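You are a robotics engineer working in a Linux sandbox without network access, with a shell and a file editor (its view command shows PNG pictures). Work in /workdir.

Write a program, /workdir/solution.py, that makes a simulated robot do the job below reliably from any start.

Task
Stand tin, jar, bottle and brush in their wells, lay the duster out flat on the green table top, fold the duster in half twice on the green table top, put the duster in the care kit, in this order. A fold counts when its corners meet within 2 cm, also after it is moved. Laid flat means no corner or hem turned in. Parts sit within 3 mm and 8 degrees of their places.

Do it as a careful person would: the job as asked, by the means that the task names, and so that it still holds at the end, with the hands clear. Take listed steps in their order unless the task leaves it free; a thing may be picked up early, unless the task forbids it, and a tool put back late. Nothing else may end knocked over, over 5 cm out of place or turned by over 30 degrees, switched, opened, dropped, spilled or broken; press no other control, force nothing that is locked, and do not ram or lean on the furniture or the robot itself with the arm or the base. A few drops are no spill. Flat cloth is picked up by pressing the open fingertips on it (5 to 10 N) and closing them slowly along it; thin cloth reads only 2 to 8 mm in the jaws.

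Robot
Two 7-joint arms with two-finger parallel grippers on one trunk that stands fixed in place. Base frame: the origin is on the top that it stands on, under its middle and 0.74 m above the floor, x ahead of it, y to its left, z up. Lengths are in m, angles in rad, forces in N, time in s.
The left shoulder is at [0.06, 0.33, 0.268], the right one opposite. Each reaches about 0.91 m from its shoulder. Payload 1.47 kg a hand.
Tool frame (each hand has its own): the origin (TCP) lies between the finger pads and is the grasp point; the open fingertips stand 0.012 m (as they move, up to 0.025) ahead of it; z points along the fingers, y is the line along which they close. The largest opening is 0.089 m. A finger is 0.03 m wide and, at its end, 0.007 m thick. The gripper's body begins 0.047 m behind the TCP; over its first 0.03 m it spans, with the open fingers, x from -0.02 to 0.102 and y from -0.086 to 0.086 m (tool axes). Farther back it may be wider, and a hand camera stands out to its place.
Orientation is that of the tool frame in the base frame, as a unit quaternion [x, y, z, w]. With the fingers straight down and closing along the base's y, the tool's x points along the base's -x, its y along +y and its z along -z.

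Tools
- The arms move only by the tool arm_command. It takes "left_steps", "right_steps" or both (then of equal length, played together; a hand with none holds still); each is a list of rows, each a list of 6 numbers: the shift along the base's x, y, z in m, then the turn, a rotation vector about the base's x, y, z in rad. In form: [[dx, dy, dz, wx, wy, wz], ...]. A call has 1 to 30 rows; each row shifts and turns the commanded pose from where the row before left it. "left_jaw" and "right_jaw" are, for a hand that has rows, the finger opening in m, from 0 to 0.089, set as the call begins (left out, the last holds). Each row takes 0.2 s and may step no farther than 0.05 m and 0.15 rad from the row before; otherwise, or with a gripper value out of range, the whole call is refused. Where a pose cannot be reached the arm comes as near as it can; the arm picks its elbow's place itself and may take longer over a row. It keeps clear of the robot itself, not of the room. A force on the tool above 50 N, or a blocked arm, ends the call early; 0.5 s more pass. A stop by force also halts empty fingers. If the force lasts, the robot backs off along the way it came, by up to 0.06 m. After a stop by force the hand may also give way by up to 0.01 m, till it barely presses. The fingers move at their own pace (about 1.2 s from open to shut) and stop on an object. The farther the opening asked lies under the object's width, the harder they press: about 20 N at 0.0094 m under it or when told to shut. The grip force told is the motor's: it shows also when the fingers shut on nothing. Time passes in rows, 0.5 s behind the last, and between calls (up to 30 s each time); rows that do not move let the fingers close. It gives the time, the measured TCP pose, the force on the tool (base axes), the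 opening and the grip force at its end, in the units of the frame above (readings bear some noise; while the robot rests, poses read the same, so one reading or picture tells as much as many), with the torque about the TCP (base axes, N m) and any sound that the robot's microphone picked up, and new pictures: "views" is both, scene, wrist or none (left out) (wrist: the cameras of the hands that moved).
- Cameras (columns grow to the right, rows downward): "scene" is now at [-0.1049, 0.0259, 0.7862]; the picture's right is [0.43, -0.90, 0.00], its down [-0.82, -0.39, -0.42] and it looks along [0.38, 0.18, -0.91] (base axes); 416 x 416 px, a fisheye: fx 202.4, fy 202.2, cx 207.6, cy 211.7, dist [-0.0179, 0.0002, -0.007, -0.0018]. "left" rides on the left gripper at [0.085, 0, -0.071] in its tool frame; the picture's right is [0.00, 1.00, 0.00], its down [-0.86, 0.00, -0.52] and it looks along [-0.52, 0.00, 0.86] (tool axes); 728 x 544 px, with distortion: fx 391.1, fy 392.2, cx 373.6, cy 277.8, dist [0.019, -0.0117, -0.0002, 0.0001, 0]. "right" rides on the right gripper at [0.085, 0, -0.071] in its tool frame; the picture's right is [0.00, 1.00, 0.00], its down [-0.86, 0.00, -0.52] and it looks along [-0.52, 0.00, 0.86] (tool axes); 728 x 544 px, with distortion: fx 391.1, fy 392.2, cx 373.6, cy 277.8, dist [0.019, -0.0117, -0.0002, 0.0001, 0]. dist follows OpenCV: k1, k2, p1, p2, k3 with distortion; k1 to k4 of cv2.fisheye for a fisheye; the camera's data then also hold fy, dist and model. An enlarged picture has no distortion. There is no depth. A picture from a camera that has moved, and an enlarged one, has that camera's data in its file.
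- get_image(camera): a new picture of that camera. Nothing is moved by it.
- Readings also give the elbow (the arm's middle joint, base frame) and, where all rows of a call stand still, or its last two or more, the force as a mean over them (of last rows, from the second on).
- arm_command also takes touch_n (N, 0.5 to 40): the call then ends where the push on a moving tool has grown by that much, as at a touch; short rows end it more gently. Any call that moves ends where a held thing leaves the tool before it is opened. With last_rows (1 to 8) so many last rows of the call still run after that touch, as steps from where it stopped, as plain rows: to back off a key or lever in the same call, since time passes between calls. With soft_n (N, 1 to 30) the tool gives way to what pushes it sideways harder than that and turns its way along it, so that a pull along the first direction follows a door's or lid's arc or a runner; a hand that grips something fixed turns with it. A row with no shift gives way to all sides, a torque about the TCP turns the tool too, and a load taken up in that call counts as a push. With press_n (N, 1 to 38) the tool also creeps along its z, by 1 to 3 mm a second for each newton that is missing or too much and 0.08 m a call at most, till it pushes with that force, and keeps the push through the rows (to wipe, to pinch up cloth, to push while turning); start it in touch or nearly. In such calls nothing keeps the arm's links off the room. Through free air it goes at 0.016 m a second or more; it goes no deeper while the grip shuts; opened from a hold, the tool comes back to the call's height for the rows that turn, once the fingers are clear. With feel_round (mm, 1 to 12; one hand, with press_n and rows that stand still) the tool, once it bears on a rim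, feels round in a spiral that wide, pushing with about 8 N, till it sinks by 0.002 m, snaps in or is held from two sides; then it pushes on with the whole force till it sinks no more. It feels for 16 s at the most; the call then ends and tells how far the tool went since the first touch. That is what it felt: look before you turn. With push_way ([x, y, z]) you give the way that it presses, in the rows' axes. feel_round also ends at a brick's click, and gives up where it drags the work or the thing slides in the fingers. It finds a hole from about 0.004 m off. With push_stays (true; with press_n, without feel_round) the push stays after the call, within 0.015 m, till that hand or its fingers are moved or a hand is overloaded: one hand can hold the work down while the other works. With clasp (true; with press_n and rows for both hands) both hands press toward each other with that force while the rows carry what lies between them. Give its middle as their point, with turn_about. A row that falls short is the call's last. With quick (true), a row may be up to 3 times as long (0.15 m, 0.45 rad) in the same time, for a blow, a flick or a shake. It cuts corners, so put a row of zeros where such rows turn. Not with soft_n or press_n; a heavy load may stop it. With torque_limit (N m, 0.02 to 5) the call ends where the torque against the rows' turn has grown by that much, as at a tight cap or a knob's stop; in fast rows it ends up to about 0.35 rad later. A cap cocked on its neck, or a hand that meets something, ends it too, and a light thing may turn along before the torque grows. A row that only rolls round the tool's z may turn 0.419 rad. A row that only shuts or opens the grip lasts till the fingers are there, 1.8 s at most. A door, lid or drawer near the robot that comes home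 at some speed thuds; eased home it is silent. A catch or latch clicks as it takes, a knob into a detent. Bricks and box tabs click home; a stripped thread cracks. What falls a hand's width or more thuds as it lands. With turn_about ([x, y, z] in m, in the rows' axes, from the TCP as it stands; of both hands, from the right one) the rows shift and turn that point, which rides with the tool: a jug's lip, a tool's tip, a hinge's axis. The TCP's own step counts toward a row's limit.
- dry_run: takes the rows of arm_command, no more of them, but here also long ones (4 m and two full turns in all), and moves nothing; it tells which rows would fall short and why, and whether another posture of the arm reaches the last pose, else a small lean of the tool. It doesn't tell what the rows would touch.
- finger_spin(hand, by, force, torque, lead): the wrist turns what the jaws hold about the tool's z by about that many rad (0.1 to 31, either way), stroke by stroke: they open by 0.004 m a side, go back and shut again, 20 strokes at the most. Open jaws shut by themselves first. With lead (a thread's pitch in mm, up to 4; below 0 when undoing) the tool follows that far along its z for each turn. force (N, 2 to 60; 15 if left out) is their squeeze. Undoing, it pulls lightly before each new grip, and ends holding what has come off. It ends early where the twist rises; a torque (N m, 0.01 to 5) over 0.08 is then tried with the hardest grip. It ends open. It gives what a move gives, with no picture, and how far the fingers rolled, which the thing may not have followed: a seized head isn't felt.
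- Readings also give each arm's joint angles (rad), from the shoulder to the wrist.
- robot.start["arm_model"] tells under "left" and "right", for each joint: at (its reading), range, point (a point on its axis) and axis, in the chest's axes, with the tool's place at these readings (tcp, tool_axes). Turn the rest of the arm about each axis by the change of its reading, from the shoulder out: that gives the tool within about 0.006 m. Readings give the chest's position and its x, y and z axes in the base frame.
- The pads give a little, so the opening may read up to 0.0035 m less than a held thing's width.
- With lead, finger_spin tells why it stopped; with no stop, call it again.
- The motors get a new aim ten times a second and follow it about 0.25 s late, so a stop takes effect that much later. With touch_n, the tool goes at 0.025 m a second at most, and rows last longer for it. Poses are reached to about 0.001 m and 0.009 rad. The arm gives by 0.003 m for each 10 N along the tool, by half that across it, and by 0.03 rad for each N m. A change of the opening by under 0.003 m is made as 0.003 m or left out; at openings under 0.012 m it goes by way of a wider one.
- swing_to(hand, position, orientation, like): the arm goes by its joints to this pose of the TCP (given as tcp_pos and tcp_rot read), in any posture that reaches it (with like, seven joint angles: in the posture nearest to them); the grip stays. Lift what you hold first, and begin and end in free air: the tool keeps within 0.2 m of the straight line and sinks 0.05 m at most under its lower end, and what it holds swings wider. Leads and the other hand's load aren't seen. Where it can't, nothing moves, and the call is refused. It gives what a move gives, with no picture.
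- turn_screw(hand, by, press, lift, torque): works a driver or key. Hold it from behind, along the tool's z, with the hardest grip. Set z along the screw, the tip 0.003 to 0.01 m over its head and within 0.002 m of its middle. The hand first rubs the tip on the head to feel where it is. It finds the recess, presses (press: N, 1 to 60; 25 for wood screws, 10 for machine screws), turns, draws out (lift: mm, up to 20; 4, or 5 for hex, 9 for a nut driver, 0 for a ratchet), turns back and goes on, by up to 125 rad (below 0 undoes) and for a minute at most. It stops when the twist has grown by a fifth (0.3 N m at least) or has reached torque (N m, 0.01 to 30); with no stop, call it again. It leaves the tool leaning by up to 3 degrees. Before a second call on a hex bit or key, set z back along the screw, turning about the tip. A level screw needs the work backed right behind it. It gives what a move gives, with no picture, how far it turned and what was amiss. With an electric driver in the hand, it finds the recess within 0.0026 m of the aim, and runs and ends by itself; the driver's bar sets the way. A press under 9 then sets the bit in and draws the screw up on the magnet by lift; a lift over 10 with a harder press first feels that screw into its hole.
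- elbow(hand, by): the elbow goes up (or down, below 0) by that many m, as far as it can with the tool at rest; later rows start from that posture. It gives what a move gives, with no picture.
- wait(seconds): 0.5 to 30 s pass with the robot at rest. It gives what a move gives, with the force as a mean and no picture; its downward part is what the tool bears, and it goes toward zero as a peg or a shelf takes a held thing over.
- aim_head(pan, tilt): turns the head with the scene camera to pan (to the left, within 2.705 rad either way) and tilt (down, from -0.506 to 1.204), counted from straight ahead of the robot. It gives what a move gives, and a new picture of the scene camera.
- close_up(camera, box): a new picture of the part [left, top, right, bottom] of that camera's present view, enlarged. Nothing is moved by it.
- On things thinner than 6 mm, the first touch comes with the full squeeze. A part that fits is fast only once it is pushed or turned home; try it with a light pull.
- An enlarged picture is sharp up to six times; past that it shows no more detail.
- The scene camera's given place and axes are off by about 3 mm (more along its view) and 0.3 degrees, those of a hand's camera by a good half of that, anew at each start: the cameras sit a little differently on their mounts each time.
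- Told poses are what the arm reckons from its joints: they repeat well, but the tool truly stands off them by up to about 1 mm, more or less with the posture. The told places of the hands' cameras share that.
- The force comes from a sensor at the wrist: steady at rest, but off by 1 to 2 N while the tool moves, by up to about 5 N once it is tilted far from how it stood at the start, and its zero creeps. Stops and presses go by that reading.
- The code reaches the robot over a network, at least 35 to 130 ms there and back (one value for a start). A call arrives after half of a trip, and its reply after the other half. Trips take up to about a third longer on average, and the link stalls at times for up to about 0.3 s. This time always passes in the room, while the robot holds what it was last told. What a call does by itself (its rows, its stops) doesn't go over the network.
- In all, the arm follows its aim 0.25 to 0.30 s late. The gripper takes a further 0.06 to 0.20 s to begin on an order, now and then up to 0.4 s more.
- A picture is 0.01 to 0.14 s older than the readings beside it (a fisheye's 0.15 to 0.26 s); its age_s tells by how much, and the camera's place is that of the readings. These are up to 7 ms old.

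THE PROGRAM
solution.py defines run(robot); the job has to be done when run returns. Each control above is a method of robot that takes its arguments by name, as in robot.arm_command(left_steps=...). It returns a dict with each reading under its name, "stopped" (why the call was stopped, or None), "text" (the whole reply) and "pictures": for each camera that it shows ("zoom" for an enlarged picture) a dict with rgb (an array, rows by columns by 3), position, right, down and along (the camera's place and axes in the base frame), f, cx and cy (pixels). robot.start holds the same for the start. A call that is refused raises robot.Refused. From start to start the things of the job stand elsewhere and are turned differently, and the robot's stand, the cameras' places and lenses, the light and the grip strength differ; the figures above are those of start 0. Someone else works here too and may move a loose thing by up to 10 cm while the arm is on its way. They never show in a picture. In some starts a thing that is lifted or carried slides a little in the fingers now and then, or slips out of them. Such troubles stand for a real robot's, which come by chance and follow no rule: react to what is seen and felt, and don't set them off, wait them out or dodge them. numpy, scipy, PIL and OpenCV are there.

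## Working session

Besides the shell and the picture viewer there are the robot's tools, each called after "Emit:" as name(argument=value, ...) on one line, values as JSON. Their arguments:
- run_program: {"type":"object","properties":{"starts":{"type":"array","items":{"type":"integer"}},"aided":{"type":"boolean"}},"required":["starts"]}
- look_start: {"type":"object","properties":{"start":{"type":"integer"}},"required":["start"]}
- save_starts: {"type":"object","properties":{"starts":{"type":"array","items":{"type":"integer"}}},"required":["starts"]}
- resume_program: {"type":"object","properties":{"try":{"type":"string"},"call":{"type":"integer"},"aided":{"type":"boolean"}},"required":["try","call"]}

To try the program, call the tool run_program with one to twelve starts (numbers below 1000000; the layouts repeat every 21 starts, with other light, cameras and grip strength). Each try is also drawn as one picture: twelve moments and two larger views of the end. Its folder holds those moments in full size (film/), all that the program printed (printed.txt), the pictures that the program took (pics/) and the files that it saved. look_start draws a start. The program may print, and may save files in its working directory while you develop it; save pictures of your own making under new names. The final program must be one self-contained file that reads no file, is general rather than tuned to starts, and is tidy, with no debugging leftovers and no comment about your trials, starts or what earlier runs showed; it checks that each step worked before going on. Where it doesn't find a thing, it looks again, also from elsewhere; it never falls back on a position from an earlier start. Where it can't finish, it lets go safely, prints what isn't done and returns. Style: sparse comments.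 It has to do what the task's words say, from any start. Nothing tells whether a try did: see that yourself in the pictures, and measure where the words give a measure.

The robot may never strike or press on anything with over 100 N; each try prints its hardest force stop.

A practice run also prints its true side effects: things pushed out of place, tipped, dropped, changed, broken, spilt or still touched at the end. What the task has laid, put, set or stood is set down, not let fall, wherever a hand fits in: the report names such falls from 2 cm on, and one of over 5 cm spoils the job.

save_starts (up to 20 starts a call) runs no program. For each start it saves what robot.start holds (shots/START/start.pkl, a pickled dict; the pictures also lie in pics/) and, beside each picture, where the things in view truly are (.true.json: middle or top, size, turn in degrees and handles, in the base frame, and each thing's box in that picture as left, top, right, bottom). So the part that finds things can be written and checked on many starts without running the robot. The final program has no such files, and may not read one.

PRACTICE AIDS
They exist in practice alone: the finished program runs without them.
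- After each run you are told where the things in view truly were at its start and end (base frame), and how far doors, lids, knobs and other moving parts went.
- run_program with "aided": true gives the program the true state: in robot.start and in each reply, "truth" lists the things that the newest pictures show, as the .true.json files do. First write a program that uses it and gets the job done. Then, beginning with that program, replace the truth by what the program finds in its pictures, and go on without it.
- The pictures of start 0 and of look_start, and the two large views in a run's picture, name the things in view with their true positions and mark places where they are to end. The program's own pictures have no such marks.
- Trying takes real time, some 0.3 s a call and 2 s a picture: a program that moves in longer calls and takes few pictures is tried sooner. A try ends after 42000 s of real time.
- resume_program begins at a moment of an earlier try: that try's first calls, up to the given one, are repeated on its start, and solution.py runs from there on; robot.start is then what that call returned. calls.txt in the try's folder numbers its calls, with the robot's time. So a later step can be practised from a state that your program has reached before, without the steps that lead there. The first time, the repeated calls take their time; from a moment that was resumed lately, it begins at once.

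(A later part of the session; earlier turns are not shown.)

```bash
cd /workdir && cat src/65_outline.py src/70_hands.py
```

```text
# ---------------------------------------------------------------- the duster's outline

SIDE, CELL = 0.289, 0.0015


class Corner:
    """A convex bend of the outline. Its quality tells how much it looks like one of the cloth's own corners."""

    def __init__(self, rim, index):
        def legs(near, far):
            steps = np.arange(int(near / CELL), int(far / CELL))
            return [rim[(index + sign * steps) % len(rim)] for sign in (1, -1)]

        self.index, self.point = index, rim[index]
        near, far = ([unit(leg.mean(0) - self.point) for leg in legs(*span)] for span in ((0.008, 0.02), (0.03, 0.055)))
        self.angle, tip = (np.arccos(np.clip(a @ b, -1, 1)) for a, b in (far, near))
        self.inward = unit(perp(far[0] - far[1]))
        bent = max(abs(cross2(a, b)) for a, b in zip(near, far))
        square = np.interp(np.degrees(self.angle), [25, 60, 80, 98, 125, 160], [0.55, 0.6, 1.0, 1.0, 0.35, 0.1])
        self.quality = square * np.interp(tip - self.angle, [0.15, 0.7], [1.0, 0.7]) * np.interp(bent, [0.15, 0.5], [1.0, 0.8])


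class Outline:
    def __init__(self, grid, mask):
        self.grid, self.mask, self.points = grid, mask, grid[mask]
        self.area, self.centre = mask.sum() * CELL ** 2, grid[mask].mean(0)
        self.depth = ndimage.distance_transform_edt(mask) * CELL
        rim = max(cv2.findContours(mask.astype(np.uint8), cv2.RETR_EXTERNAL, cv2.CHAIN_APPROX_NONE)[0], key=len)[:, 0]
        rim = ndimage.gaussian_filter1d(grid[rim[:, 1], rim[:, 0]], 0.8, axis=0, mode="wrap")
        rim = rim if cross2(rim, np.roll(rim, -1, 0)).sum() > 0 else rim[::-1]
        run = np.r_[0, np.linalg.norm(np.diff(rim, axis=0), axis=1).cumsum()]
        self.rim = rim = np.stack([np.interp(np.arange(0, run[-1], CELL), run, v) for v in rim.T], -1)
        bend = sum(np.arctan2(cross2(a, b), (a * b).sum(1))
                   for a, b in ((rim - np.roll(rim, k, 0), np.roll(rim, -k, 0) - rim) for k in (6, 20))) / 2
        peaks = np.flatnonzero((bend == ndimage.maximum_filter1d(bend, 41, mode="wrap")) & (bend > 0.4))
        self.corners = [Corner(rim, index) for index in peaks]

    def inside(self, points):
        """How deep in the outline the points lie."""
        where = (np.asarray(points) - self.grid[0, 0]) / CELL
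        return ndimage.map_coordinates(self.depth, np.moveaxis(np.atleast_2d(where), -1, 0), order=1)

    def waviness(self, a, b):
        """How far the rim between two corners strays from a straight line."""
        rim, count = np.roll(self.rim, -a.index, 0), (b.index - a.index) % len(self.rim)
        return min(np.abs(cross2(part - a.point, unit(b.point - a.point))).max() for part in (rim[:count + 1], rim[count:]))

    def chord(self, a, b):
        """The ends of the outline's chord on the line through two points."""
        points = a + np.arange(-0.2, 0.5, 0.001)[:, None] * unit(b - a)
        inside = self.inside(points) > CELL / 2
        return points[inside][[0, -1]] if inside.any() else np.array([a, a])

    def quad(self):
        """The four points of the rim that reach farthest toward the corners of its box, counterclockwise."""
        yaw = np.radians(cv2.minAreaRect(self.rim.astype(np.float32))[2])
        return np.array([self.rim[(self.rim @ heading(yaw + (k + 0.5) * np.pi / 2)).argmax()] for k in range(4)])

    def frame(self):
        """The points where the hems, drawn on straight, would meet."""
        quad, found = self.quad(), []
        for k, point in enumerate(quad):
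            normals, offsets = [], []
            for step in (1, -1):
                along, way = unit(quad[(k + step) % 4] - point), self.rim - point
                hem = self.rim[(np.abs(way @ along - 0.075) < 0.045) & (np.abs(way @ perp(along)) < 0.03)]
                normals.append(np.linalg.svd(hem - hem.mean(0), full_matrices=False)[2][1] if len(hem) > 20 else perp(along))
                offsets.append(normals[-1] @ (hem.mean(0) if len(hem) > 20 else point))
            found.append(np.linalg.lstsq(normals, offsets, rcond=None)[0])
        return np.array(found)

    def shortfalls(self):
        """How far the rim stays behind each of those points."""
        frame = self.frame()
        outs = unit(frame - self.centre)
        return (frame * outs).sum(1) - (self.rim @ outs.T).max(0)

    def widths(self):
        """From hem to hem, at several places along each pair of hems."""
        a, b, c, d = self.frame()
        return np.array([[norm(np.diff(self.chord(p + t * (q - p), s + t * (r - s)), axis=0)) for t in np.linspace(0.1, 0.9, 8)]
                         for p, q, r, s in ((a, b, c, d), (b, c, d, a))])


def sides_of(quad):
    return np.linalg.norm(np.roll(quad, -1, 0) - quad, axis=1)


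def cloth_in(view, points):
    """How far the points show cloth, with the pale sheen on its folds, and how far they are in sight."""
    (orange, seen), warm = view.sample("orange", points), view.sample("warm", points)[0]
    return np.where(ndimage.binary_dilation(orange > 0.5, iterations=3), warm, orange), seen


def outline_in(views, grid, height=0.003):
    """The cloth's outline from these views, or None, and the points of it that border on what is not in sight."""
    hits, seen = np.zeros((2,) + grid.shape[:2], np.float32)
    for view in views:
        more, shown = cloth_in(view, at(grid, height))
        hits, seen = np.where((shown > 0.99) & (seen <= 0.99), more, hits), np.maximum(seen, shown)
    labels, count = ndimage.label(ndimage.binary_opening(hits > 0.5, iterations=1))
    if not count:
        return None, []
    mask = ndimage.binary_fill_holes(labels == 1 + np.bincount(labels.ravel())[1:].argmax())
    if mask.sum() * CELL ** 2 < 0.002:
        return None, []
    return Outline(grid, mask), grid[ndimage.binary_dilation(mask, iterations=3) & ~mask & (seen < 0.99)]


def view_from_above(rig, spot, height):
    """A picture with the spot in the gap between the fingers."""
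    for hand, yaw in itertools.product(HANDS, (0.0, -0.4, 0.4, -0.8)):
        R = down(yaw, 0.42)
        p = at(spot, height) - R @ LENS
        if rig.park(other(hand)) and rig.travel(hand, p, R, 0.089):
            return rig.look(hand)
    return rig.outlook("left", *PARKED["left"])


def overlook(rig, height=0.46):
    """The duster's whole outline as it lies now."""
    x0, x1, y0, y1 = rig.table
    grid = plan_grid([(x0 + x1) / 2 + 0.04, (y0 + y1) / 2], [(x1 - x0) / 2 + 0.04, (y1 - y0) / 2], CELL)
    spot = rig.cloth.mean(0) if len(rig.cloth) else np.array([0.35, 0.15])
    views, outline = [], None
    for elsewhere in ([0.35, 0.15], [0.35, -0.15], [0.25, 0.25], [0.45, 0.0]):
        views.append(view_from_above(rig, np.clip(spot, [0.3, -0.25], [0.5, 0.25]), height))
        rig.fit_kit(views[-1])
        outline, cut = outline_in(views, grid)
        if outline and len(cut) < 20:
            break
        spot, height = (np.array(elsewhere), 0.46) if outline is None else ((cut.mean(0) + outline.centre) / 2, height)
    if outline is None or len(cut) > 150:
        raise Retry("the duster is not in sight")
    rig.cloth = outline.points[::40]
    return outline


def measure(rig):
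    """The outline as seen from straight above its middle."""
    before, outline = rig.cloth.mean(0) if len(rig.cloth) else np.zeros(2), overlook(rig)
    return outline if norm(outline.centre - before) < 0.025 else overlook(rig)


def check_unmoved(rig, hands, outline):
    """From the waiting hands' cameras, see that the cloth under them still has this outline."""
    for hand in hands:
        grid = plan_grid(tips(rig, hand)[:2], 0.08, CELL)
        hits, seen = cloth_in(rig.look(hand), at(grid, 0.004))
        known, shown = outline.inside(grid) > 0, seen > 0.99
        if (known & (hits > 0.5) & shown).sum() < 0.7 * ((known | (hits > 0.5)) & shown).sum():
            raise Retry("the duster has moved")


# ---------------------------------------------------------------- handling cloth

NOBODY = np.zeros((0, 4))


def tip_pose(point, R, opening=0.0):
    """The tool pose with the fingertips over a point and their lowest corner at its height."""
    return point + 0.015 * abs(R[2, 0]) * UP - tip_length(opening) * R[:, 2], R


def follows(rig, hand, q, poses, jaw):
    """Whether one arm can go down with open fingers to the third of these poses, and on with shut ones."""
    postures = rig.trace(hand, q, line(*poses[:3]), jaw, NOBODY) and rig.trace(hand, q, line(*poses), 0.01, NOBODY)
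    return bool(postures) and (hand == "right" or min(abs(q[1]) for q in postures) > 0.25)


class Errand:
    """One hand's poses for a move on the cloth: over it, just above it, and on with shut fingers."""

    def __init__(self, rig, hand, poses, jaw, paired=False):
        aside = [0, -0.12 * (paired and hand == "right"), 0]
        self.rig, self.hand, self.jaw = rig, hand, jaw
        self.poses = [(at(poses[0][0] + aside, 0.17), poses[0][1])] + poses

    def suits(self, q):
        return follows(self.rig, self.hand, q, self.poses, self.jaw)

    def postures(self):
        found = self.rig.postures(self.hand, *self.poses[0], self.jaw, NOBODY)
        return list(itertools.islice(filter(self.suits, found), 3))


def stops_of(errands):
    return [dict(zip((errand.hand for errand in errands), poses)) for poses in zip(*(errand.poses for errand in errands))]


def agree(rig, errands, postures):
    stops, jaw = stops_of(errands), max(errand.jaw for errand in errands)
    return all(rig.trace_both(together(*part), postures, opening, strict=True)
               for part, opening in ((stops[:3], jaw), (stops, 0.01)))


def rehearse(rig, errands):
    """Postures from which the hands can play their errands together, or None."""
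    if not all(errand.postures for errand in errands):
        return None
    if len(errands) == 1:
        rig.park(other(errands[0].hand))
    choices = itertools.product(*([(errand.hand, q) for q in errand.postures] for errand in errands))
    return next((choice for choice in map(dict, choices) if agree(rig, errands, choice)), None)


def get_ready(rig, errands):
    """Bring the empty hands over the cloth, in postures that suit their errands."""
    postures = rehearse(rig, errands)
    if postures is None:
        return False
    if len(errands) == 2:
        rig.park("right")
    for errand in errands:
        def suits(q):
            return errand.suits(q) and agree(rig, errands, postures | {errand.hand: q})

        if not rig.travel(errand.hand, *errand.poses[0], errand.jaw, suits):
            return False
        postures[errand.hand] = rig.joints(errand.hand)
    play(rig, stops_of(errands)[1], jaws={errand.hand: errand.jaw for errand in errands})
    return True


def can_play(rig, *stops):
    return rig.trace_both(together({hand: rig.aims[hand] for hand in stops[0]}, *stops), give=0.01) is not None


def play(rig, *stops, step=0.04, jaws=None, **options):
    if not can_play(rig, *stops):
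        raise Retry("the arms cannot make that move")
    paths = together({hand: rig.aims[hand] for hand in stops[0]}, *stops, step=step)
    reply = rig.glide(paths, jaws, **options)
    if not reply["stopped"] and any(norm(rig.pose(hand)[0] - path[-1][0]) > 0.02 for hand, path in paths.items()):
        raise Retry("an arm fell short")
    return reply


def press(rig, hands, force, **options):
    """Lower the fingers from just above the cloth till they press on it."""
    for _ in range(8):
        before = [rig.pose(hand)[0][2] for hand in hands]
        rig.call("arm_command", **{hand + "_steps": [STILL] * 5 for hand in hands}, press_n=force, push_way=[0, 0, -1], **options)
        if all(z - rig.pose(hand)[0][2] < 0.001 for hand, z in zip(hands, before)):
            return


def descend(rig, stop):
    paths = together({hand: rig.aims[hand] for hand in stop}, stop, step=0.01)
    if rig.glide(paths, touch_n=6)["stopped"] and max(tips(rig, hand)[2] for hand in stop) > 0.024:
        raise Retry("something is under the fingers")


def pinch(rig, hands, force):
    """Gather cloth between the pressing fingers. Only a last close from a narrow gap brings the full squeeze."""
    press(rig, hands, force)
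    gaps = {hand: 0.005 for hand in hands}
    for _ in range(3):
        rig.set_jaws(gaps, 5, press_n=force, push_way=[0, 0, -1])
        rig.set_jaws({hand: 0.0 for hand in gaps}, 4, press_n=force, push_way=[0, 0, -1])
        gaps = {hand: max(0.005, rig.opening(hand) + 0.0035) for hand in gaps if rig.state[hand + "_finger_force"] < 12}
        if not gaps:
            return


def take_up(rig, errands, force, tries=3):
    """Go down and pinch; fingers that come up empty try again from a wider gap."""
    for attempt in range(tries):
        stop, jaws = stops_of(errands)[2], {errand.hand: min(errand.jaw + 0.012 * attempt, 0.089) for errand in errands}
        if attempt:
            rig.glide({hand: [(p + 0.008 * UP, R)] for hand, (p, R) in stop.items()})
            rig.set_jaws(jaws)
        descend(rig, stop)
        pinch(rig, list(stop), force + 1.5 * attempt)
        errands = [errand for errand in errands if not holding(rig, errand.hand)]
        if not errands:
            return
    raise Retry("the duster is not between the fingers")


def tilt_for(rig, hand, point):
    """How far the fingers should lean away from the shoulder, for the arm to reach this point."""
    return np.interp(rig.arms[hand].reach(point) + 0.3 * max(point[2] - 0.12, 0), [0.14, 0.33, 0.58, 0.85], [-0.65, 0, 0, 0.6])


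def pitch_for(rig, hand, point, yaw):
    """As much of that lean as keeps both fingertips at one height."""
    along = np.cos(yaw - rig.arms[hand].bearing(point))
    return np.clip(tilt_for(rig, hand, point) * along / (0.85 * along ** 2 + 0.15), -0.55, 0.55)


def leaning(rig, hand, point, yaw):
    axis = -perp(heading(rig.arms[hand].bearing(point)))
    return tip_pose(point, turned(at(tilt_for(rig, hand, point) * axis, 0.0)) @ down(yaw))


def tips(rig, hand):
    p, R = rig.aims[hand]
    return p + tip_length(0.0) * R[:, 2]


def tighten(rig, safe, most):
    """Draw the hands apart to a span that the cloth surely has, then on till it pulls; gives the span."""
    way = unit(at(tips(rig, "left") - tips(rig, "right"), 0.0))

    def span():
        return norm(tips(rig, "left") - tips(rig, "right"))

    def pull_at(goal):
        stop = {hand: (rig.aims[hand][0] + sign * (goal - span()) / 2 * way, rig.aims[hand][1]) for hand, sign in zip(HANDS, (1, -1))}
        play(rig, stop)
        return (rig.force("right") - rig.force("left")) @ way / 2

    if safe < most - 0.01:
        slack = pull_at(safe - 0.01)
        for goal in np.arange(safe, most, 0.007):
            if pull_at(goal) > slack + 0.9:
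                return goal - 0.008
    return most


def holding(rig, hand):
    return 0.0004 < rig.opening(hand) < 0.02


def release(rig):
    """Lower what the fingers may hold, open them and lift them clear."""
    shut = [hand for hand in HANDS if rig.opening(hand) < 0.025]
    for hand in (hand for hand in shut if holding(rig, hand) and tips(rig, hand)[2] > 0.06):
        path = line(rig.aims[hand], (rig.aims[hand][0] - (tips(rig, hand)[2] - 0.045) * UP, rig.aims[hand][1]), step=0.02)
        while path and not rig.trace(hand, rig.joints(hand), path, 0.01):
            path.pop()
        if path:
            rig.glide({hand: path})
    if shut:
        rig.set_jaws({hand: 0.04 for hand in shut})
    for hand in HANDS:
        if tips(rig, hand)[2] < 0.09:
            rig.shift(hand, (0.1 - tips(rig, hand)[2]) * UP, step=0.03)
        rig.get_clear(hand)
```

```bash
cd /workdir && cat src/80_flatten.py src/85_fold.py
```

```text
# ---------------------------------------------------------------- laying the duster flat

SIGN = {"left": 1, "right": -1}
SPAN = 0.25


def lane(rig):
    """The middle of the free strip of table beside the kit."""
    edge = placed(KIT_HALF * np.array([[1, 1], [1, -1], [-1, 1], [-1, -1]]), rig.kit)[:, 1].max()
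    return max(edge + SIDE / 2 + 0.025, 0.12)


class Hold:
    """A grip on the very edge at a corner: one finger lands on the cloth, the other on the table beside it."""

    def __init__(self, outline, corner, side, flip):
        self.side, self.out = side, heading(angle_of(-corner.inward) + side * (np.pi - max(corner.angle, 1.2)) / 2)
        depth = np.interp(np.degrees(corner.angle), [60, 90, 135], [0.038, 0.032, 0.026] if side else [0.042, 0.039, 0.028])
        self.inner = inner = corner.point + depth * corner.inward
        self.inset = depth / np.sqrt(2)
        rim = np.roll(outline.rim, 40 - corner.index, 0)[:80] - inner
        self.jaw = float(np.clip((rim[np.abs(rim @ perp(self.out)) < 0.014] @ self.out).max(initial=0.0) + 0.003, 0.02, 0.05))
        self.point, self.yaw = inner + self.jaw / 2 * self.out, angle_of(self.out) + flip * np.pi / 2

    def approach(self, rig, hand):
        R = down(self.yaw, pitch_for(rig, hand, at(self.point, 0.0), self.yaw))
        return [tip_pose(at(self.point, z), R, opening) for z, opening in ((0.06, self.jaw), (0.007, self.jaw), (0.035, 0.0))]


def holds_at(outline, corner):
    return [Hold(outline, corner, side, flip) for side in (0, 1, -1) for flip in (1, -1)]


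def let_lie(rig, outs):
    """Open the fingers and brush the tips that they held outward."""
    rig.glide({hand: [(rig.aims[hand][0] + at(t * out, z), rig.aims[hand][1]) for t, z in
                      ((0, -0.004), (0, -0.004), (0.005, -0.004), (0.011, -0.004), (0.018, -0.004), (0.025, -0.004),
                       (0.032, -0.003), (0.036, 0.015), (0.036, 0.05), (0.036, 0.085))]
               for hand, out in outs.items()}, {hand: 0.024 for hand in outs})


class Lay:
    """The way of two hands that hang the cloth from a corner each and draw it onto the table, along x or against it."""

    def __init__(self, rig, corners, way):
        across = corners["left"].point - corners["right"].point
        self.rig, self.way, self.width = rig, way, norm(across)
        self.centre, self.turn = corners["right"].point + across / 2, wrap(np.pi / 2 - angle_of(across))
        self.ahead = np.sign(sum(corner.inward for corner in corners.values()) @ perp(across))
        self.end = np.array([rig.table[1] - (0.07 if way > 0 else 0.325), lane(rig)])

    def out(self, hand, hold):
        """The way from the laid cloth's corner out through the fingers."""
        slant = wrap(angle_of([self.ahead, SIGN[hand]]) + hold.side * np.pi / 4 - angle_of([self.ahead, 0]))
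        return heading(angle_of([self.way, 0]) + slant * self.way * self.ahead)

    def pose(self, hand, hold, share, centre, z, span):
        change = self.turn + wrap(angle_of(self.way * self.ahead * self.out(hand, hold)) - angle_of(hold.out) - self.turn)
        point = centre + SIGN[hand] * span / 2 * heading(np.pi / 2 - (1 - share) * self.turn)
        return leaning(self.rig, hand, at(point, z), hold.yaw + share * change)

    def lift(self, hand, hold):
        hang = self.end - [0.3 * self.way, 0]
        return [self.pose(hand, hold, share, self.centre + (hang - self.centre) * share ** 2, z, min(self.width - 0.055, 0.22))
                for share, z in ((0.1, 0.17), (0.55, 0.28), (1, 0.31))]

    def draw(self, hand, hold, span, wipe=False):
        """With wipe, the cloth is drawn in over the table's far edge, which turns out what is tucked under."""
        path = ((-0.345, 0.3), (-0.345, 0.12), (-0.22, 0.04)) if wipe else ((-0.3, 0.28), (-0.255, 0.25))
        return [self.pose(hand, hold, 1, self.end + [t * self.way, 0], z, span) for t, z in path + ((-0.015, 0.012), (0, 0.008))]

    def errand(self, hand, hold):
        poses = hold.approach(self.rig, hand) + self.lift(hand, hold) + self.draw(hand, hold, SPAN)
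        poses.append((poses[-1][0] + at(0.036 * self.out(hand, hold), 0.01), poses[-1][1]))
        return Errand(self.rig, hand, poses, hold.jaw, True)


def lays(rig, outline, pair, ways):
    """The ways to lay the cloth from this pair of corners, the likeliest first."""
    for way, order in itertools.product(ways, (1, -1)):
        corners = dict(zip(HANDS, sorted(pair, key=lambda corner: -corner.point[1])[::order]))
        lay, options = Lay(rig, corners, way), []
        for hand in HANDS:
            holds = sorted(holds_at(outline, corners[hand]), key=lambda hold: abs(lay.out(hand, hold)[1]))
            options.append([(hold, errand) for hold in holds for errand in [lay.errand(hand, hold)] if errand.postures])
            if not options[-1]:
                break
        else:
            for (i, left), (k, right) in sorted(itertools.product(*map(enumerate, options)), key=lambda two: two[0][0] + two[1][0])[:8]:
                yield lay, dict(zip(HANDS, (left[0], right[0]))), [left[1], right[1]]


def spread(rig, outline, pair, ways, wipe):
    """Hang the cloth from two corners and draw it onto the table. False if the hands cannot get at them."""
    for lay, holds, errands in lays(rig, outline, pair, ways):
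        if get_ready(rig, errands):
            break
    else:
        return False

    def draw(span, wipe=False):
        return [dict(zip(HANDS, poses)) for poses in zip(*(lay.draw(hand, holds[hand], span, wipe) for hand in HANDS))]

    print('lay', lay.way, lay.ahead, round(lay.turn, 2), ''.join('BCD'[int(round(abs(lay.out(h, holds[h])[1]) * 1.8))] for h in HANDS))
    stops = stops_of(errands)
    take_up(rig, errands, 6)
    play(rig, *stops[3:7], step=0.03)
    span = tighten(rig, norm(holds["left"].inner - holds["right"].inner), SIDE - sum(hold.inset for hold in holds.values()))
    wipe = wipe and lay.way < 0 and all(holding(rig, hand) for hand in HANDS) and can_play(rig, *draw(span, True))
    print('span', round(span, 3), wipe, [(rig.opening(h), rig.state[h + '_finger_force']) for h in HANDS])
    play(rig, *draw(span, wipe), step=0.03)
    let_lie(rig, {hand: lay.out(hand, holds[hand]) for hand in HANDS})
    return True


def draw_out(rig, outline, corner):
    """Hang the cloth from one corner and draw it onto the table. False if no hand can get at it."""
    far, near = rig.table[1] - 0.06, rig.table[1] - 0.37
    for hand, hold, way in itertools.product(HANDS, holds_at(outline, corner), sorted((1, -1), key=lambda w: w * corner.inward[0])):
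        start, end = (near, far)[::way]
        yaw = hold.yaw + wrap(angle_of([way, 0]) - angle_of(hold.out))
        poses = hold.approach(rig, hand) + [leaning(rig, hand, at(hold.point, 0.2), hold.yaw)]
        poses += [leaning(rig, hand, np.array([x, lane(rig), z]), yaw)
                  for x, z in ((start, 0.42), (start, 0.35), (end - 0.02 * way, 0.02), (end, 0.008), (end + 0.036 * way, 0.018))]
        errands = [Errand(rig, hand, poses, hold.jaw)]
        if get_ready(rig, errands):
            stops = stops_of(errands)
            take_up(rig, errands, 6)
            play(rig, *stops[3:-1], step=0.03)
            let_lie(rig, {hand: np.array([way, 0.0])})
            return True
    return False


def promise(outline, a, b, held):
    """How likely two corners of the outline are neighbouring corners of the cloth, or lead to them."""
    distance = norm(a.point - b.point)
    fit = np.interp(distance, [0.13, 0.22, SIDE - 0.02, SIDE + 0.012, SIDE + 0.04], [0.0, 0.5, 1.0, 1.0, 0.0])
    novelty = (1.0, 0.9, 0.2)[sum(any(norm(corner.point - point) < 0.06 for point in held) for corner in (a, b))]
    return a.quality * b.quality * novelty * fit * np.interp(outline.waviness(a, b), [0.008, 0.03], [1.0, 0.7])


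def lies_flat(outline, patience):
    if outline.area < 0.98 * SIDE ** 2:
        return False
    widths, play = outline.widths(), 0.001 * patience
    return widths.min() > max(np.percentile(widths, 80) - 0.007, SIDE - 0.002) - play and outline.shortfalls().max() < 0.009 + play


def lay_anew(rig, outline, held, one_handed):
    """Hang the cloth from its best corners and lay it down; gives the points where it was let go."""
    share = outline.area / SIDE ** 2
    pairs = [(promise(outline, *pair, held if share < 0.75 else []) * rig.chance.uniform(0.85, 1.0), pair)
             for pair in itertools.combinations(outline.corners, 2)]
    pairs = [pair for score, pair in sorted(pairs, key=lambda entry: -entry[0]) if score > 0]
    ways = (-1, 1) if share > 0.55 or rig.chance.random() < 0.5 else (1, -1)
    if not one_handed and any(spread(rig, outline, pair, ways, share > 0.55) for pair in pairs[:5]):
        return [tips(rig, hand)[:2] for hand in HANDS]
    corners = sorted(outline.corners, key=lambda corner: -corner.quality ** 2 * norm(corner.point - outline.centre)
                     * rig.chance.uniform(0.8, 1.0))
    any(draw_out(rig, outline, corner) for corner in corners)
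    return []


def flatten(rig):
    """Gives the outline of the duster, laid flat."""
    best, stalls, held, near_misses = 0.0, 0, [], 0
    for _ in range(16):
        try:
            outline = overlook(rig)
            share = outline.area / SIDE ** 2
            if lies_flat(outline, min(near_misses, 4)):
                return outline
            near_misses += share > 0.97
            best, stalls = (share, 0) if share > best + 0.05 else (best, stalls + 1)
            held = lay_anew(rig, outline, held, share < 0.28 or stalls > 3 and share < 0.6)
            best *= bool(held)
        except Retry as trouble:
            print(trouble)
            release(rig)
    raise GiveUp("the duster is not laid flat")


# ---------------------------------------------------------------- folding and packing

# Ways of the fingertips that lay hanging cloth down, as (distance before the end, height).
LANDING = ((0.2, 0.16), (0.2, 0.142), (0.12, 0.115), (0.01, 0.011), (0, 0.009))
SHORT_LANDING = ((0.18, 0.145), (0.18, 0.125), (0.1, 0.098), (0.01, 0.013), (0, 0.011))
OVER_RIM = ((0.185, 0.175), (0.185, 0.11), (0.11, 0.085), (0.01, 0.018), (0, 0.016))


class Sling:
    """Two hands that pinch the cloth up at the ends of a line and carry it, hanging from that line."""

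    def __init__(self, rig, left, right, top, jaw):
        self.rig, self.top, self.jaw = rig, top, jaw
        self.centre, self.span, self.yaw = (left + right) / 2, norm(left - right) - 0.036, angle_of(left - right)

    def pitches(self, centre, yaw):
        """Leans that suit the reach there and keep the wrists apart."""
        outs = [SIGN[hand] * heading(yaw) for hand in HANDS]
        pitches = np.array([pitch_for(self.rig, hand, at(centre + self.span / 2 * out, 0.0), angle_of(out))
                            for hand, out in zip(HANDS, outs)])
        return pitches - max(0.0, pitches.sum() + 5 * (0.15 - self.span)) / 2

    def errands(self, pitches, stops):
        """Over the cloth, down to it, and on through these stops (centre, yaw, height) as one rigid pair."""
        def pose(sign, pitch, centre, yaw, z, opening=0.0):
            out = sign * heading(yaw)
            return tip_pose(at(centre + (self.span / 2 - 0.001 * (not opening)) * out, z), down(angle_of(out), pitch), opening)

        stops = [(self.centre, self.yaw, *level) for level in ((0.06, self.jaw), (self.top, self.jaw), (0.04,))] + stops
        return [Errand(self.rig, hand, [pose(SIGN[hand], pitch, *stop) for stop in stops], self.jaw, True)
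                for hand, pitch in zip(HANDS, pitches)]

    def plan(self, end, way, landing, clear=0.16):
        """Errands that draw the cloth down along a way to an end, or None if the arms cannot play them."""
        yaw, start = angle_of(perp(way) * np.sign(way[0])), end - landing[0][0] * way
        turn = wrap(yaw - self.yaw)
        stops = [(self.centre + t * (start - self.centre), self.yaw + t * turn, clear)
                 for t in np.linspace(0, 1, 2 + int(abs(turn) / 0.2))]
        stops += [(end - t * way, yaw, z) for t, z in landing + ((-0.025, 0.03),)]
        first, last = self.pitches(self.centre, self.yaw), self.pitches(end, yaw)
        options = (self.errands(first + t * (last - first), stops) for t in (0.0, 0.5, 1.0)[:1 + 2 * (norm(last - first) > 0.05)])
        return next((errands for errands in options if rehearse(self.rig, errands)), None)


def slings(rig, ends, top, jaw):
    ends = sorted(ends, key=lambda point: -point[1])
    return [Sling(rig, *ends[::order], top, jaw) for order in (1, -1) if order > 0 or abs(unit(ends[0] - ends[1])[1]) < 0.6]


def midlines(outline):
    """The two lines that halve the outline, each by its ends."""
    quad = outline.frame()
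    middles = (quad + np.roll(quad, -1, 0)) / 2
    return [outline.chord(middles[k], middles[k + 2]) for k in (0, 1)]


def beside_kit(rig, x, way, half, least):
    """Where to end a landing along a way, for cloth of this half width to come to lie around x, clear of the kit."""
    swept = np.array([t * way + s * perp(way) for t in np.linspace(-0.22, 0.03, 9) for s in np.linspace(-half, half, 9)])
    ends = (np.array([x, y]) + 0.06 * way for y in np.arange(least, 0.6, 0.005))
    return next(end for end in ends if not box(KIT_HALF + 0.015)(local(end + swept, rig.kit)).any())


def tip_over(rig, way, reach):
    """Open the fingers and tip the ridge that they held over, the way they went."""
    sweep = ((0, 0), (0, 0), (0.25, 0.002), (0.5, 0.005), (0.75, 0.01), (1, 0.02), (1, 0.05), (1, 0.1))
    rig.glide({hand: [(rig.aims[hand][0] + at(t * reach * way, z), rig.aims[hand][1]) for t, z in sweep] for hand in HANDS},
              {hand: 0.03 for hand in HANDS})


def hang_and_lay(rig, errands, outline, way, force, reach):
    """False if the hands cannot get at the cloth."""
    if not errands or not get_ready(rig, errands):
        return False
    check_unmoved(rig, HANDS[:1], outline)
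    take_up(rig, errands, force, tries=2)
    if play(rig, *stops_of(errands)[3:-1], step=0.02)["stopped"]:
        raise Retry("the duster slipped from the fingers")
    rig.cloth = np.mean([tips(rig, hand)[:2] for hand in HANDS], 0)[None] - 0.055 * way
    tip_over(rig, way, reach)
    return True


def second_folds(rig, ends):
    for sling, sense in itertools.product(slings(rig, ends, 0.011, 0.075), (1, -1)):
        way = np.array([sense, 0.0])
        yield sling.plan(beside_kit(rig, 0.42, way, SIDE / 4, 0.06), way, SHORT_LANDING, 0.145), way


def fold_once(rig, outline):
    """Lift the flat cloth by the ends of its middle line and lay it down aslant, where both hands reach across it."""
    lines = sorted(midlines(outline), key=lambda ends: abs(ends[0, 0] - ends[1, 0]))
    for ends, slant, sense, back in itertools.product(lines, (-0.75, -0.55, -0.9, -0.35, 0.9), (-1, 1), (0.175, 0.23)):
        way = sense * heading(slant)
        end = beside_kit(rig, rig.table[1] - back, way, SIDE / 2, 0.1)
        if any(errands for errands, _ in second_folds(rig, [end + 0.015 * way, end - 0.13 * way])) and any(
                hang_and_lay(rig, sling.plan(end, way, LANDING), outline, way, 5, 0.025) for sling in slings(rig, ends, 0.008, 0.04)):
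            return way
    raise Retry("the hands cannot get at the duster's middle line")


def fold_again(rig, outline):
    """The same across the strip; gives the way to the new spine."""
    for errands, way in second_folds(rig, min(midlines(outline), key=lambda ends: norm(ends[0] - ends[1]))):
        if hang_and_lay(rig, errands, outline, way, 6, 0.035):
            return way
    raise Retry("the hands cannot get at the middle of the strip")


def pack(rig, outline, spine):
    """Lift the folded cloth by its spine and draw it in over the tray's rim."""
    ends = max(midlines(outline), key=lambda ends: abs(unit(ends[1] - ends[0]) @ spine))
    back, front = sorted(ends, key=lambda point: point @ spine)
    ahead = unit(front - back)
    ends = outline.chord(front - 0.03 * ahead - 0.05 * perp(ahead), front - 0.03 * ahead) + 0.006 * ahead
    across = perp(heading(rig.kit[2])) * np.sign(perp(heading(rig.kit[2]))[0])
    for sling, way in itertools.product(slings(rig, ends, 0.014, 0.06), (across, -across)):
        if hang_and_lay(rig, sling.plan(placed(TRAY, rig.kit) + 0.055 * way, way, OVER_RIM, 0.2), outline, way, 6, 0.012):
            return
    raise Retry("the hands cannot take the duster to the kit")
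```

```bash
cd /workdir && cat dev/watch.py dev/harness.py dev/full.py dev/fold.py dev/x2.py dev/smoke.py dev/mirror.py dev/lshow.py; cat /tmp/t2.py
```

```text
# wraps the cloth steps to log what they saw and chose
import pickle, os
harness.quiet(globals())
LOG=[]
def _truth(rig):
    try: return rig.robot.thing('duster')
    except Exception: return None
def _wrap():
    G=globals(); o0=G['overlook']
    def overlook(rig,*a,**k):
        o=o0(rig,*a,**k); t=_truth(rig); cam=[c for c in rig.state['pictures']][0]
        LOG.append(dict(kit=rig.kit,table=rig.table,mask=np.packbits(o.mask),grid=(o.grid[0,0],o.mask.shape),pic=f'rec/{rig.robot.n:03d}_{cam}.png',n=rig.robot.n,rim=o.rim,area=o.area,corners=[(c.point,c.inward,c.quality) for c in o.corners],truth=t,marks=[],note=''))
        print(f'look n={rig.robot.n} area {o.area/SIDE**2:.3f} sides',(sides_of(o.quad())*1000).round().astype(int),t and t['lies_open'],((o.shortfalls()*1000).round(),(o.widths().min(1)*1000).round(),(o.widths().max(1)*1000).round()) if o.area>0.9*SIDE**2 else ''); save(); return o
    G['overlook']=overlook
    p0=G['pinch']
    def pinch(rig,slides,force,*a,**k):
        if LOG: LOG[-1]['marks']+=[(h,tips(rig,h)[:2]) for h in slides]
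        r=p0(rig,slides,force,*a,**k); print('pinched n=',rig.robot.n,[rig.opening(h) for h in slides]); note(' '.join(f'{h[0]}{rig.opening(h)*1000:.1f}'+'w'*(rig.state[h+'_finger_force']<12) for h in slides)); return r
    G['pinch']=pinch
    d0=G['spread']
    def spread(rig,*a):
        ok=d0(rig,*a)
        if not ok: note('x')
        return ok
    G['spread']=spread
    t0=G['tighten']
    def tighten(rig,*a):
        s=t0(rig,*a); note(f's{s*1000:.0f}'); return s
    G['tighten']=tighten
_p=print
def print(*a):
    _p(*a)
    if a[0]=='lay': note(('F' if a[1]>0 else 'N')+('=' if a[1]==a[2] else 'f')+a[4])
    elif a[0]=='span': note('W'*bool(a[2])+'!'*(min(v[0] for v in a[3])<0.0004))
    elif isinstance(a[0],Retry): note('['+str(a[0])[4:16]+']')
def note(s):
    if LOG: LOG[-1]['note']+=' '+s; save()
def save(): pickle.dump(LOG,open('log.pkl','wb'))
_wrap()
def start(robot):
    robot=harness.Spy(robot); g=Lookout(robot); return robot,g
def resumed(robot):
    """A rig for a resumed try, with the items in their wells."""
    import json
    robot,g=start(robot); robot.tag='cloth'; i=int(os.getcwd().split('start')[-1])%21
    f=pickle.load(open(f'/workdir/shots/{i}/start.pkl','rb')); st=g.state; g.state=f; g.find_table(); g.state=st
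    T=json.load(open(f'/workdir/shots/{i}/pics/000_scene.true.json')); T=T if isinstance(T,list) else T.get('things',T)
    k=[t for t in T if t['name']=='care kit' and 'centre' in t][0]; g.kit=np.r_[k['centre'][:2],np.radians(k['yaw'])]
    for it in ITEMS: g.filled.add(it.name); g.note(it,upright(placed(it.well,g.kit),g.kit[2],WELL_FLOOR))
    return robot,g
def snap(g,*cams):
    keep=g.state.get('pictures')
    for c in cams: g.call('get_image',camera=c)
    g.state['pictures']=keep
def zoom(g,pt,half=45):
    v=g.look('scene'); u=v.project(np.array(pt)); g.call('close_up',camera='scene',box=[int(u[0]-half),int(u[1]-half),int(u[0]+half),int(u[1]+half)])
def corners(robot): return np.array(robot.thing('duster')['own_corners'])
def true_pair(o,robot,which):
    C=corners(robot)[:,:2]; k=np.argsort(C[:,0]); k=k[:2] if which=='near' else k[2:] if which=='far' else which
    return [min(o.corners,key=lambda c:norm(c.point-C[i])) for i in k]
def meet(robot):
    C=corners(robot); d=cdist(C,C)*1000
    pairs=min(([d[0,1],d[2,3]],[d[0,3],d[1,2]]),key=max)
    return f'pairs {np.round(pairs).astype(int).tolist()} all {d.max():.0f} top {robot.thing("duster")["top_z"]}'
def check(g,label,h=0.36):
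    o=measure(g); r=cv2.minAreaRect(o.rim.astype(np.float32))[1]; m=meet(g.robot)
    print(label,'n=',g.robot.n,m,'box',np.round(np.array(r)*1000)); note(m[6:].split(' top')[0].replace(' ','')); return o
def stage(g,label,hands):
    snap(g,'scene'); p=np.mean([tips(g,h) for h in hands],0)
    print(label,np.round(p*1000).astype(int).tolist(),str(np.round((corners(g.robot)-at(p,0))*1000).astype(int).tolist()).replace(' ',''),(sides_of(corners(g.robot))*1000).round(),[round(float(g.aims[h][1][2,0]),2) for h in hands])
def stepwise():
    def hang_and_lay(rig,errands,outline,way,force,reach):
        if not errands or not get_ready(rig,errands): return False
        stage(rig,'over',HANDS); take_up(rig,errands,force,tries=2); stage(rig,'pinch',HANDS); S=stops_of(errands)
        play(rig,*S[3:-5],step=0.02); stage(rig,'hang',HANDS)
        play(rig,*S[-5:-1],step=0.02)
        rig.cloth=np.mean([tips(rig,h)[:2] for h in HANDS],0)[None]-0.055*way; tip_over(rig,way,reach); return True
    globals()['hang_and_lay']=hang_and_lay
"""Loads the program from src/ and wraps the robot to log and record."""
import glob, pickle, time, sys, os
import numpy as np, cv2
np.set_printoptions(precision=4, suppress=True, linewidth=170)
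def source():
    return ''.join(open(f).read() for f in sorted(glob.glob('/workdir/src/*.py')))
def load(ns):
    src=source()
    path=os.path.abspath('prog.py') if '/runs/' in os.getcwd() else '/tmp/prog.py'
    open(path,'w').write(src)
    exec(compile(src,path,'exec'),ns)
class Spy:
    def __init__(s,robot,loud=False):
        s.loud=loud; s.robot=robot; s.Refused=robot.Refused; s.start=dict(robot.start); s.n=0; s.t0=time.time(); s.tag=''; s.truth=s.start.get('truth'); s.last=s.start; s.k=0
        if 'arm_model' not in s.start:
            s.start['arm_model']=pickle.load(open('/workdir/shots/0/start.pkl','rb'))['arm_model']
        os.makedirs('rec',exist_ok=True)
    def __getattr__(s,name):
        def f(**kw):
            try: r=getattr(s.robot,name)(**kw)
            except s.Refused as e:
                open('trace.txt','a').write(f'   REFUSED {name} {str(e)[:300]}\n'); raise
            s.n+=1; s.last={**s.last,**r}
            if r.get('truth'): s.truth=r['truth']
            extra=[l for l in r['text'].split('\n') if not l.startswith(('clock','left_','right_','chest','head','hardest','stops so','left joints','right joints'))]
            hs=[h for h in('left','right') if h+'_steps' in kw or kw.get('hand')==h]
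            opts={k:(round(v,4) if isinstance(v,float) else v) for k,v in kw.items() if k not in('left_steps','right_steps','like','position','orientation','hand','box')}
            msg=f"[{s.n} t={r.get('clock')} {time.time()-s.t0:.0f}s] {name} {opts}"
            for h in hs:
                if h+'_tcp_pos' in r: msg+=f" {h[0].upper()} n={len(kw.get(h+'_steps',[]))} p={r[h+'_tcp_pos']} F={r[h+'_contact_force']} o={r[h+'_opening']}/{r[h+'_finger_force']}"
            if extra and name not in('get_image','close_up'): msg+='\n      > '+' | '.join(extra).replace("the force on the tool changed by as much as was asked; the commanded pose now lies on the row's line, as far along as the tool got","touch")[:400]
            for c,p in r.get('pictures',{}).items():
                s.k+=1; fn=f'rec/{s.n:03d}_{c}'
                cv2.imwrite(fn+'.png',p['rgb'][...,::-1])
                pickle.dump(({k:v for k,v in p.items() if k!='rgb'},{k:v for k,v in s.last.items() if k not in('pictures','text','arm_model')},s.tag),open(fn+'.pkl','wb'))
                for t in r.get('truth',[]):
                    if t['name']=='duster' and s.tag.startswith('cloth'): msg+=f"\n      cloth {t['own_corners']} open {t['lies_open']} top {t['top_z']} "+str({k:v for k,v in t.items() if k not in('own_corners','lies_open','top_z','name','corners','centre','box')})
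            (print(msg,flush=True) if s.loud else 0); open('trace.txt','a').write(msg+'\n'+''.join(f"      q{h[0]} {r.get(h+'_joint angles')}\n" for h in hs))
            return r
        return f
    def thing(s,name):
        return next(t for t in s.truth if name in t['name'])
def rec(fn):
    p,st,tag=pickle.load(open(fn[:-4]+'.pkl','rb')); p['rgb']=np.ascontiguousarray(cv2.imread(fn[:-4]+'.png')[...,::-1]); return p,st,tag
def quiet(ns):
    def p(*a): open('trace.txt','a').write('## '+' '.join(str(x) for x in a)+'\n')
    ns['print']=p
import sys; sys.path.insert(0,'/workdir/dev')
import harness,traceback; harness.load(globals()); exec(open('/workdir/dev/watch.py').read())
def run(robot):
    robot,g=start(robot); g.find_table()
    try:
        for item in ITEMS: stand(g,item)
        print('items done n=',robot.n); robot.tag='cloth'; g.berth=0.008
        flatten(g); print('FLAT n=',robot.n)
    except GiveUp as e: print('GIVEUP',e)
    except Exception: print('CRASH',traceback.format_exc()[-400:].replace('\n',' '))
import sys; sys.path.insert(0,'/workdir/dev')
import harness,traceback; harness.load(globals()); exec(open('/workdir/dev/watch.py').read())
def run(robot):
    robot,g=resumed(robot); g.berth=0.008
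    try:
        o=overlook(g); s=fold_once(g,o)
        o=check(g,'F1'); s=fold_again(g,o)
        o=check(g,'F2'); pack(g,o,s)
        o=check(g,'PK')
    except Exception: print('CRASH',traceback.format_exc()[-400:].replace('\n',' '))
import sys; sys.path.insert(0,'/workdir/dev')
import harness,traceback; harness.load(globals()); exec(open('/workdir/dev/watch.py').read()); stepwise()
def run(robot):
    robot,g=resumed(robot); g.berth=0.008
    try:
        o=overlook(g); s=fold_once(g,o)
        o=check(g,'F1'); s=fold_again(g,o)
        o=check(g,'F2'); pack(g,o,s)
        o=check(g,'PK')
    except Exception: print('CRASH',traceback.format_exc()[-400:].replace('\n',' '))
import sys; sys.path.insert(0,'/workdir/dev')
import harness,pickle,glob,time,numpy as np
src=open('/workdir/dev/fake.py').read().replace('from fit1 import *','')
harness.load(globals()); exec(src)
def outline_of(e):
    if 'mask' in e:
        o,shape=e['grid']; G=np.stack(np.meshgrid(*[np.arange(n)*CELL for n in shape],indexing='ij'),-1)+o
        return Outline(G,np.unpackbits(e['mask'])[:shape[0]*shape[1]].reshape(shape).astype(bool))
    G=plan_grid(e['rim'].mean(0),0.3,CELL); m=np.zeros(G.shape[:2],np.uint8)
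    cv2.fillPoly(m,[((e['rim']-G[0,0])/CELL).round().astype(np.int32)[:,::-1]],1); return Outline(G,m>0)
def square(c,yaw,half=SIDE/2+0.002):
    G=plan_grid(c,0.25,CELL); return Outline(G,box(half)(local(G,np.r_[c,yaw])))
class Kin2(Kin):
    def out(s):
        r=super().out()
        for h in HANDS: r.update({h+'_opening':max(s.o[h],0.0015),h+'_finger_force':20,h+'_contact_force':[0,0,0]})
        return r
def kin2(i):
    g0=rig_for(i); g=Lookout(Kin2(i)); g.table,g.kit,g.things=g0.table,g0.kit,g0.things; g.berth=0.008; g.look=lambda cam:None; return g
def logs(pat): return [(int(d.split('start')[-1])%21,e) for d in sorted(glob.glob('/workdir/runs/'+pat)) for e in pickle.load(open(d+'/log.pkl','rb'))]
if __name__=='__main__':
    L=iter([e for i,e in logs('049_start4')][:8]+[logs('058_start4')[1][1]])
    def overlook(rig,*a):
        o=outline_of(next(L)); print('look',round(o.area/SIDE**2,2),(o.shortfalls()*1000).round()); return o
    t=time.time()
    try: flatten(kin2(4))
    except StopIteration: print('end')
    print(time.time()-t)
"""predicted (by mirroring the true corners in the pinch line) and actual corner offsets, as (along the line, across it)"""
import sys; exec(open('/workdir/dev/smoke.py').read().split("if __name__")[0])
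for r in sys.argv[1:]:
  for d in sorted(glob.glob(f'/workdir/runs/{r}*')):
    L=pickle.load(open(d+'/log.pkl','rb'))
    for e,f in zip(L,L[1:]):
        if len(e['marks'])<2 or e.get('step') not in (None,'F1','F2'): continue
        a,b=(m[1] for m in e['marks'][:2]); u=unit(a-b); C=np.array(e['truth']['own_corners'])[:,:2]; P=np.c_[(C-b)@u,(C-b)@perp(u)]
        if (P[:,1]>0).sum()!=2: continue
        D=np.array(f['truth']['own_corners'])[:,:2]; pos=[k for k in range(4) if P[k,1]>0]; out=''
        o=outline_of(f); w=unit(D.mean(0)-o.centre); yaw=np.radians(cv2.minAreaRect(o.rim.astype(np.float32))[2])
        for k in pos:
            j=next(j for j in((k+1)%4,(k-1)%4) if P[j,1]<0)
            out+=f' {k}{j} pred ({(P[k,0]-P[j,0])*1000:.0f},{(P[k,1]+P[j,1])*1000:.0f}) got {norm(D[k]-D[j])*1000:.0f};'
        print(d[14:],e['n'],out)
"""lshow.py cols px run[:from:to]...: the logged looks as plan views"""
import sys,glob,os,pickle; sys.path.insert(0,'/workdir/dev')
from cshow import *
def cell(d,e,px,half=0.24):
    f=d+'/'+e['pic']; p,st,tag=harness.rec(f); v=View(p); rim=e['rim']
    c=(rim.min(0)+rim.max(0))/2; half=max(0.12,(rim.max(0)-rim.min(0)).max()/2+0.045); s=px/(2*half)
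    G=plan_grid(c,half,0.5/s)[::-1,::-1]; im=v.pixels(p['rgb'][...,::-1].copy(),v.project(at(G,0.003))); im=cv2.resize(im,(px,px),interpolation=cv2.INTER_AREA)
    im=np.clip((im*v.gain[::-1]-40)*1.25,0,255).astype(np.uint8)
    uv=lambda q:(int(px/2-(q[1]-c[1])*s),int(px/2-(q[0]-c[0])*s))
    t=e['truth']
    if t:
        for i,q in enumerate(t['own_corners']): cv2.circle(im,uv(q),3,(255,255,0),1,cv2.LINE_AA); cv2.putText(im,str(i),(uv(q)[0]+3,uv(q)[1]+10),0,0.3,(255,255,0),1,cv2.LINE_AA)
    for pt,inw,q in e['corners']:
        if q>0.3: cv2.putText(im,f'{min(q*10,9):.0f}',tuple(np.add(uv(pt-0.016*inw),(-3,3)).tolist()),0,0.33,(255,255,255),1,cv2.LINE_AA)
    for h,q in e['marks']: cv2.drawMarker(im,uv(q),(255,0,0) if h=='left' else (0,0,160),cv2.MARKER_CROSS,7,2)
    cv2.putText(im,f"{d.split('start')[-1]}#{e['n']} {e['area']/SIDE**2:.2f}/{t['lies_open'] if t else ''}",(2,10),0,0.35,(255,255,255),1,cv2.LINE_AA)
    cv2.putText(im,e['note'],(0,px-3),0,0.33,(255,255,255),1,cv2.LINE_AA)
    return im
def sheet(ims,cols,out='viz/m.png'):
    while len(ims)%cols: ims.append(ims[0]*0)
    cv2.imwrite(out,np.vstack([np.hstack(ims[i:i+cols]) for i in range(0,len(ims),cols)]))
if __name__=='__main__':
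    ims=[]
    for a in sys.argv[3:]:
        name,*r=a.split(':'); sl=slice(*[int(x) if x else None for x in r]) if r else slice(None)
        for d in sorted(glob.glob('/workdir/runs/'+name+'*' if 'start' not in name else '/workdir/runs/'+name),key=lambda d:int(d.split('start')[-1])):
            if os.path.exists(d+'/log.pkl'): ims+=[cell(d,e,int(sys.argv[2])) for e in pickle.load(open(d+'/log.pkl','rb'))[sl]]
    sheet(ims,int(sys.argv[1]))
exec(open('/workdir/dev/smoke.py').read().split("if __name__")[0])
def rect(c,yaw,half):
    G=plan_grid(c,0.25,CELL); return Outline(G,box(half)(local(G,np.r_[c,yaw])))
check_unmoved=lambda *a:None
def job(i):
    g=kin2(i); t=time.time(); out=f'{i} {lane(g):.3f} '
    def mid(): return np.mean([tips(g,h)[:2] for h in HANDS],0)
    try:
        s=fold_once(g,square([g.table[1]-0.19,lane(g)],0.2*(i%3-1))); c=mid()-0.085*s; out+=f'{s.round(2)} '; view_from_above(g,c,0.36)
        s2=fold_again(g,rect(c,angle_of(s),np.array([0.073,0.145]))); c=mid()-0.085*s2; out+=f'{s2.round(1)} '; view_from_above(g,c,0.36)
        pack(g,rect(c,angle_of(s2),np.array([0.073,0.073])),s2); out+=f'{(mid()-placed(TRAY,g.kit)).round(2)}'
    except Retry as e: out+=str(e)
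    return out+f' {time.time()-t:.1f}'
import multiprocessing as mp
print('\n'.join(mp.Pool().map(job,range(21))))
```

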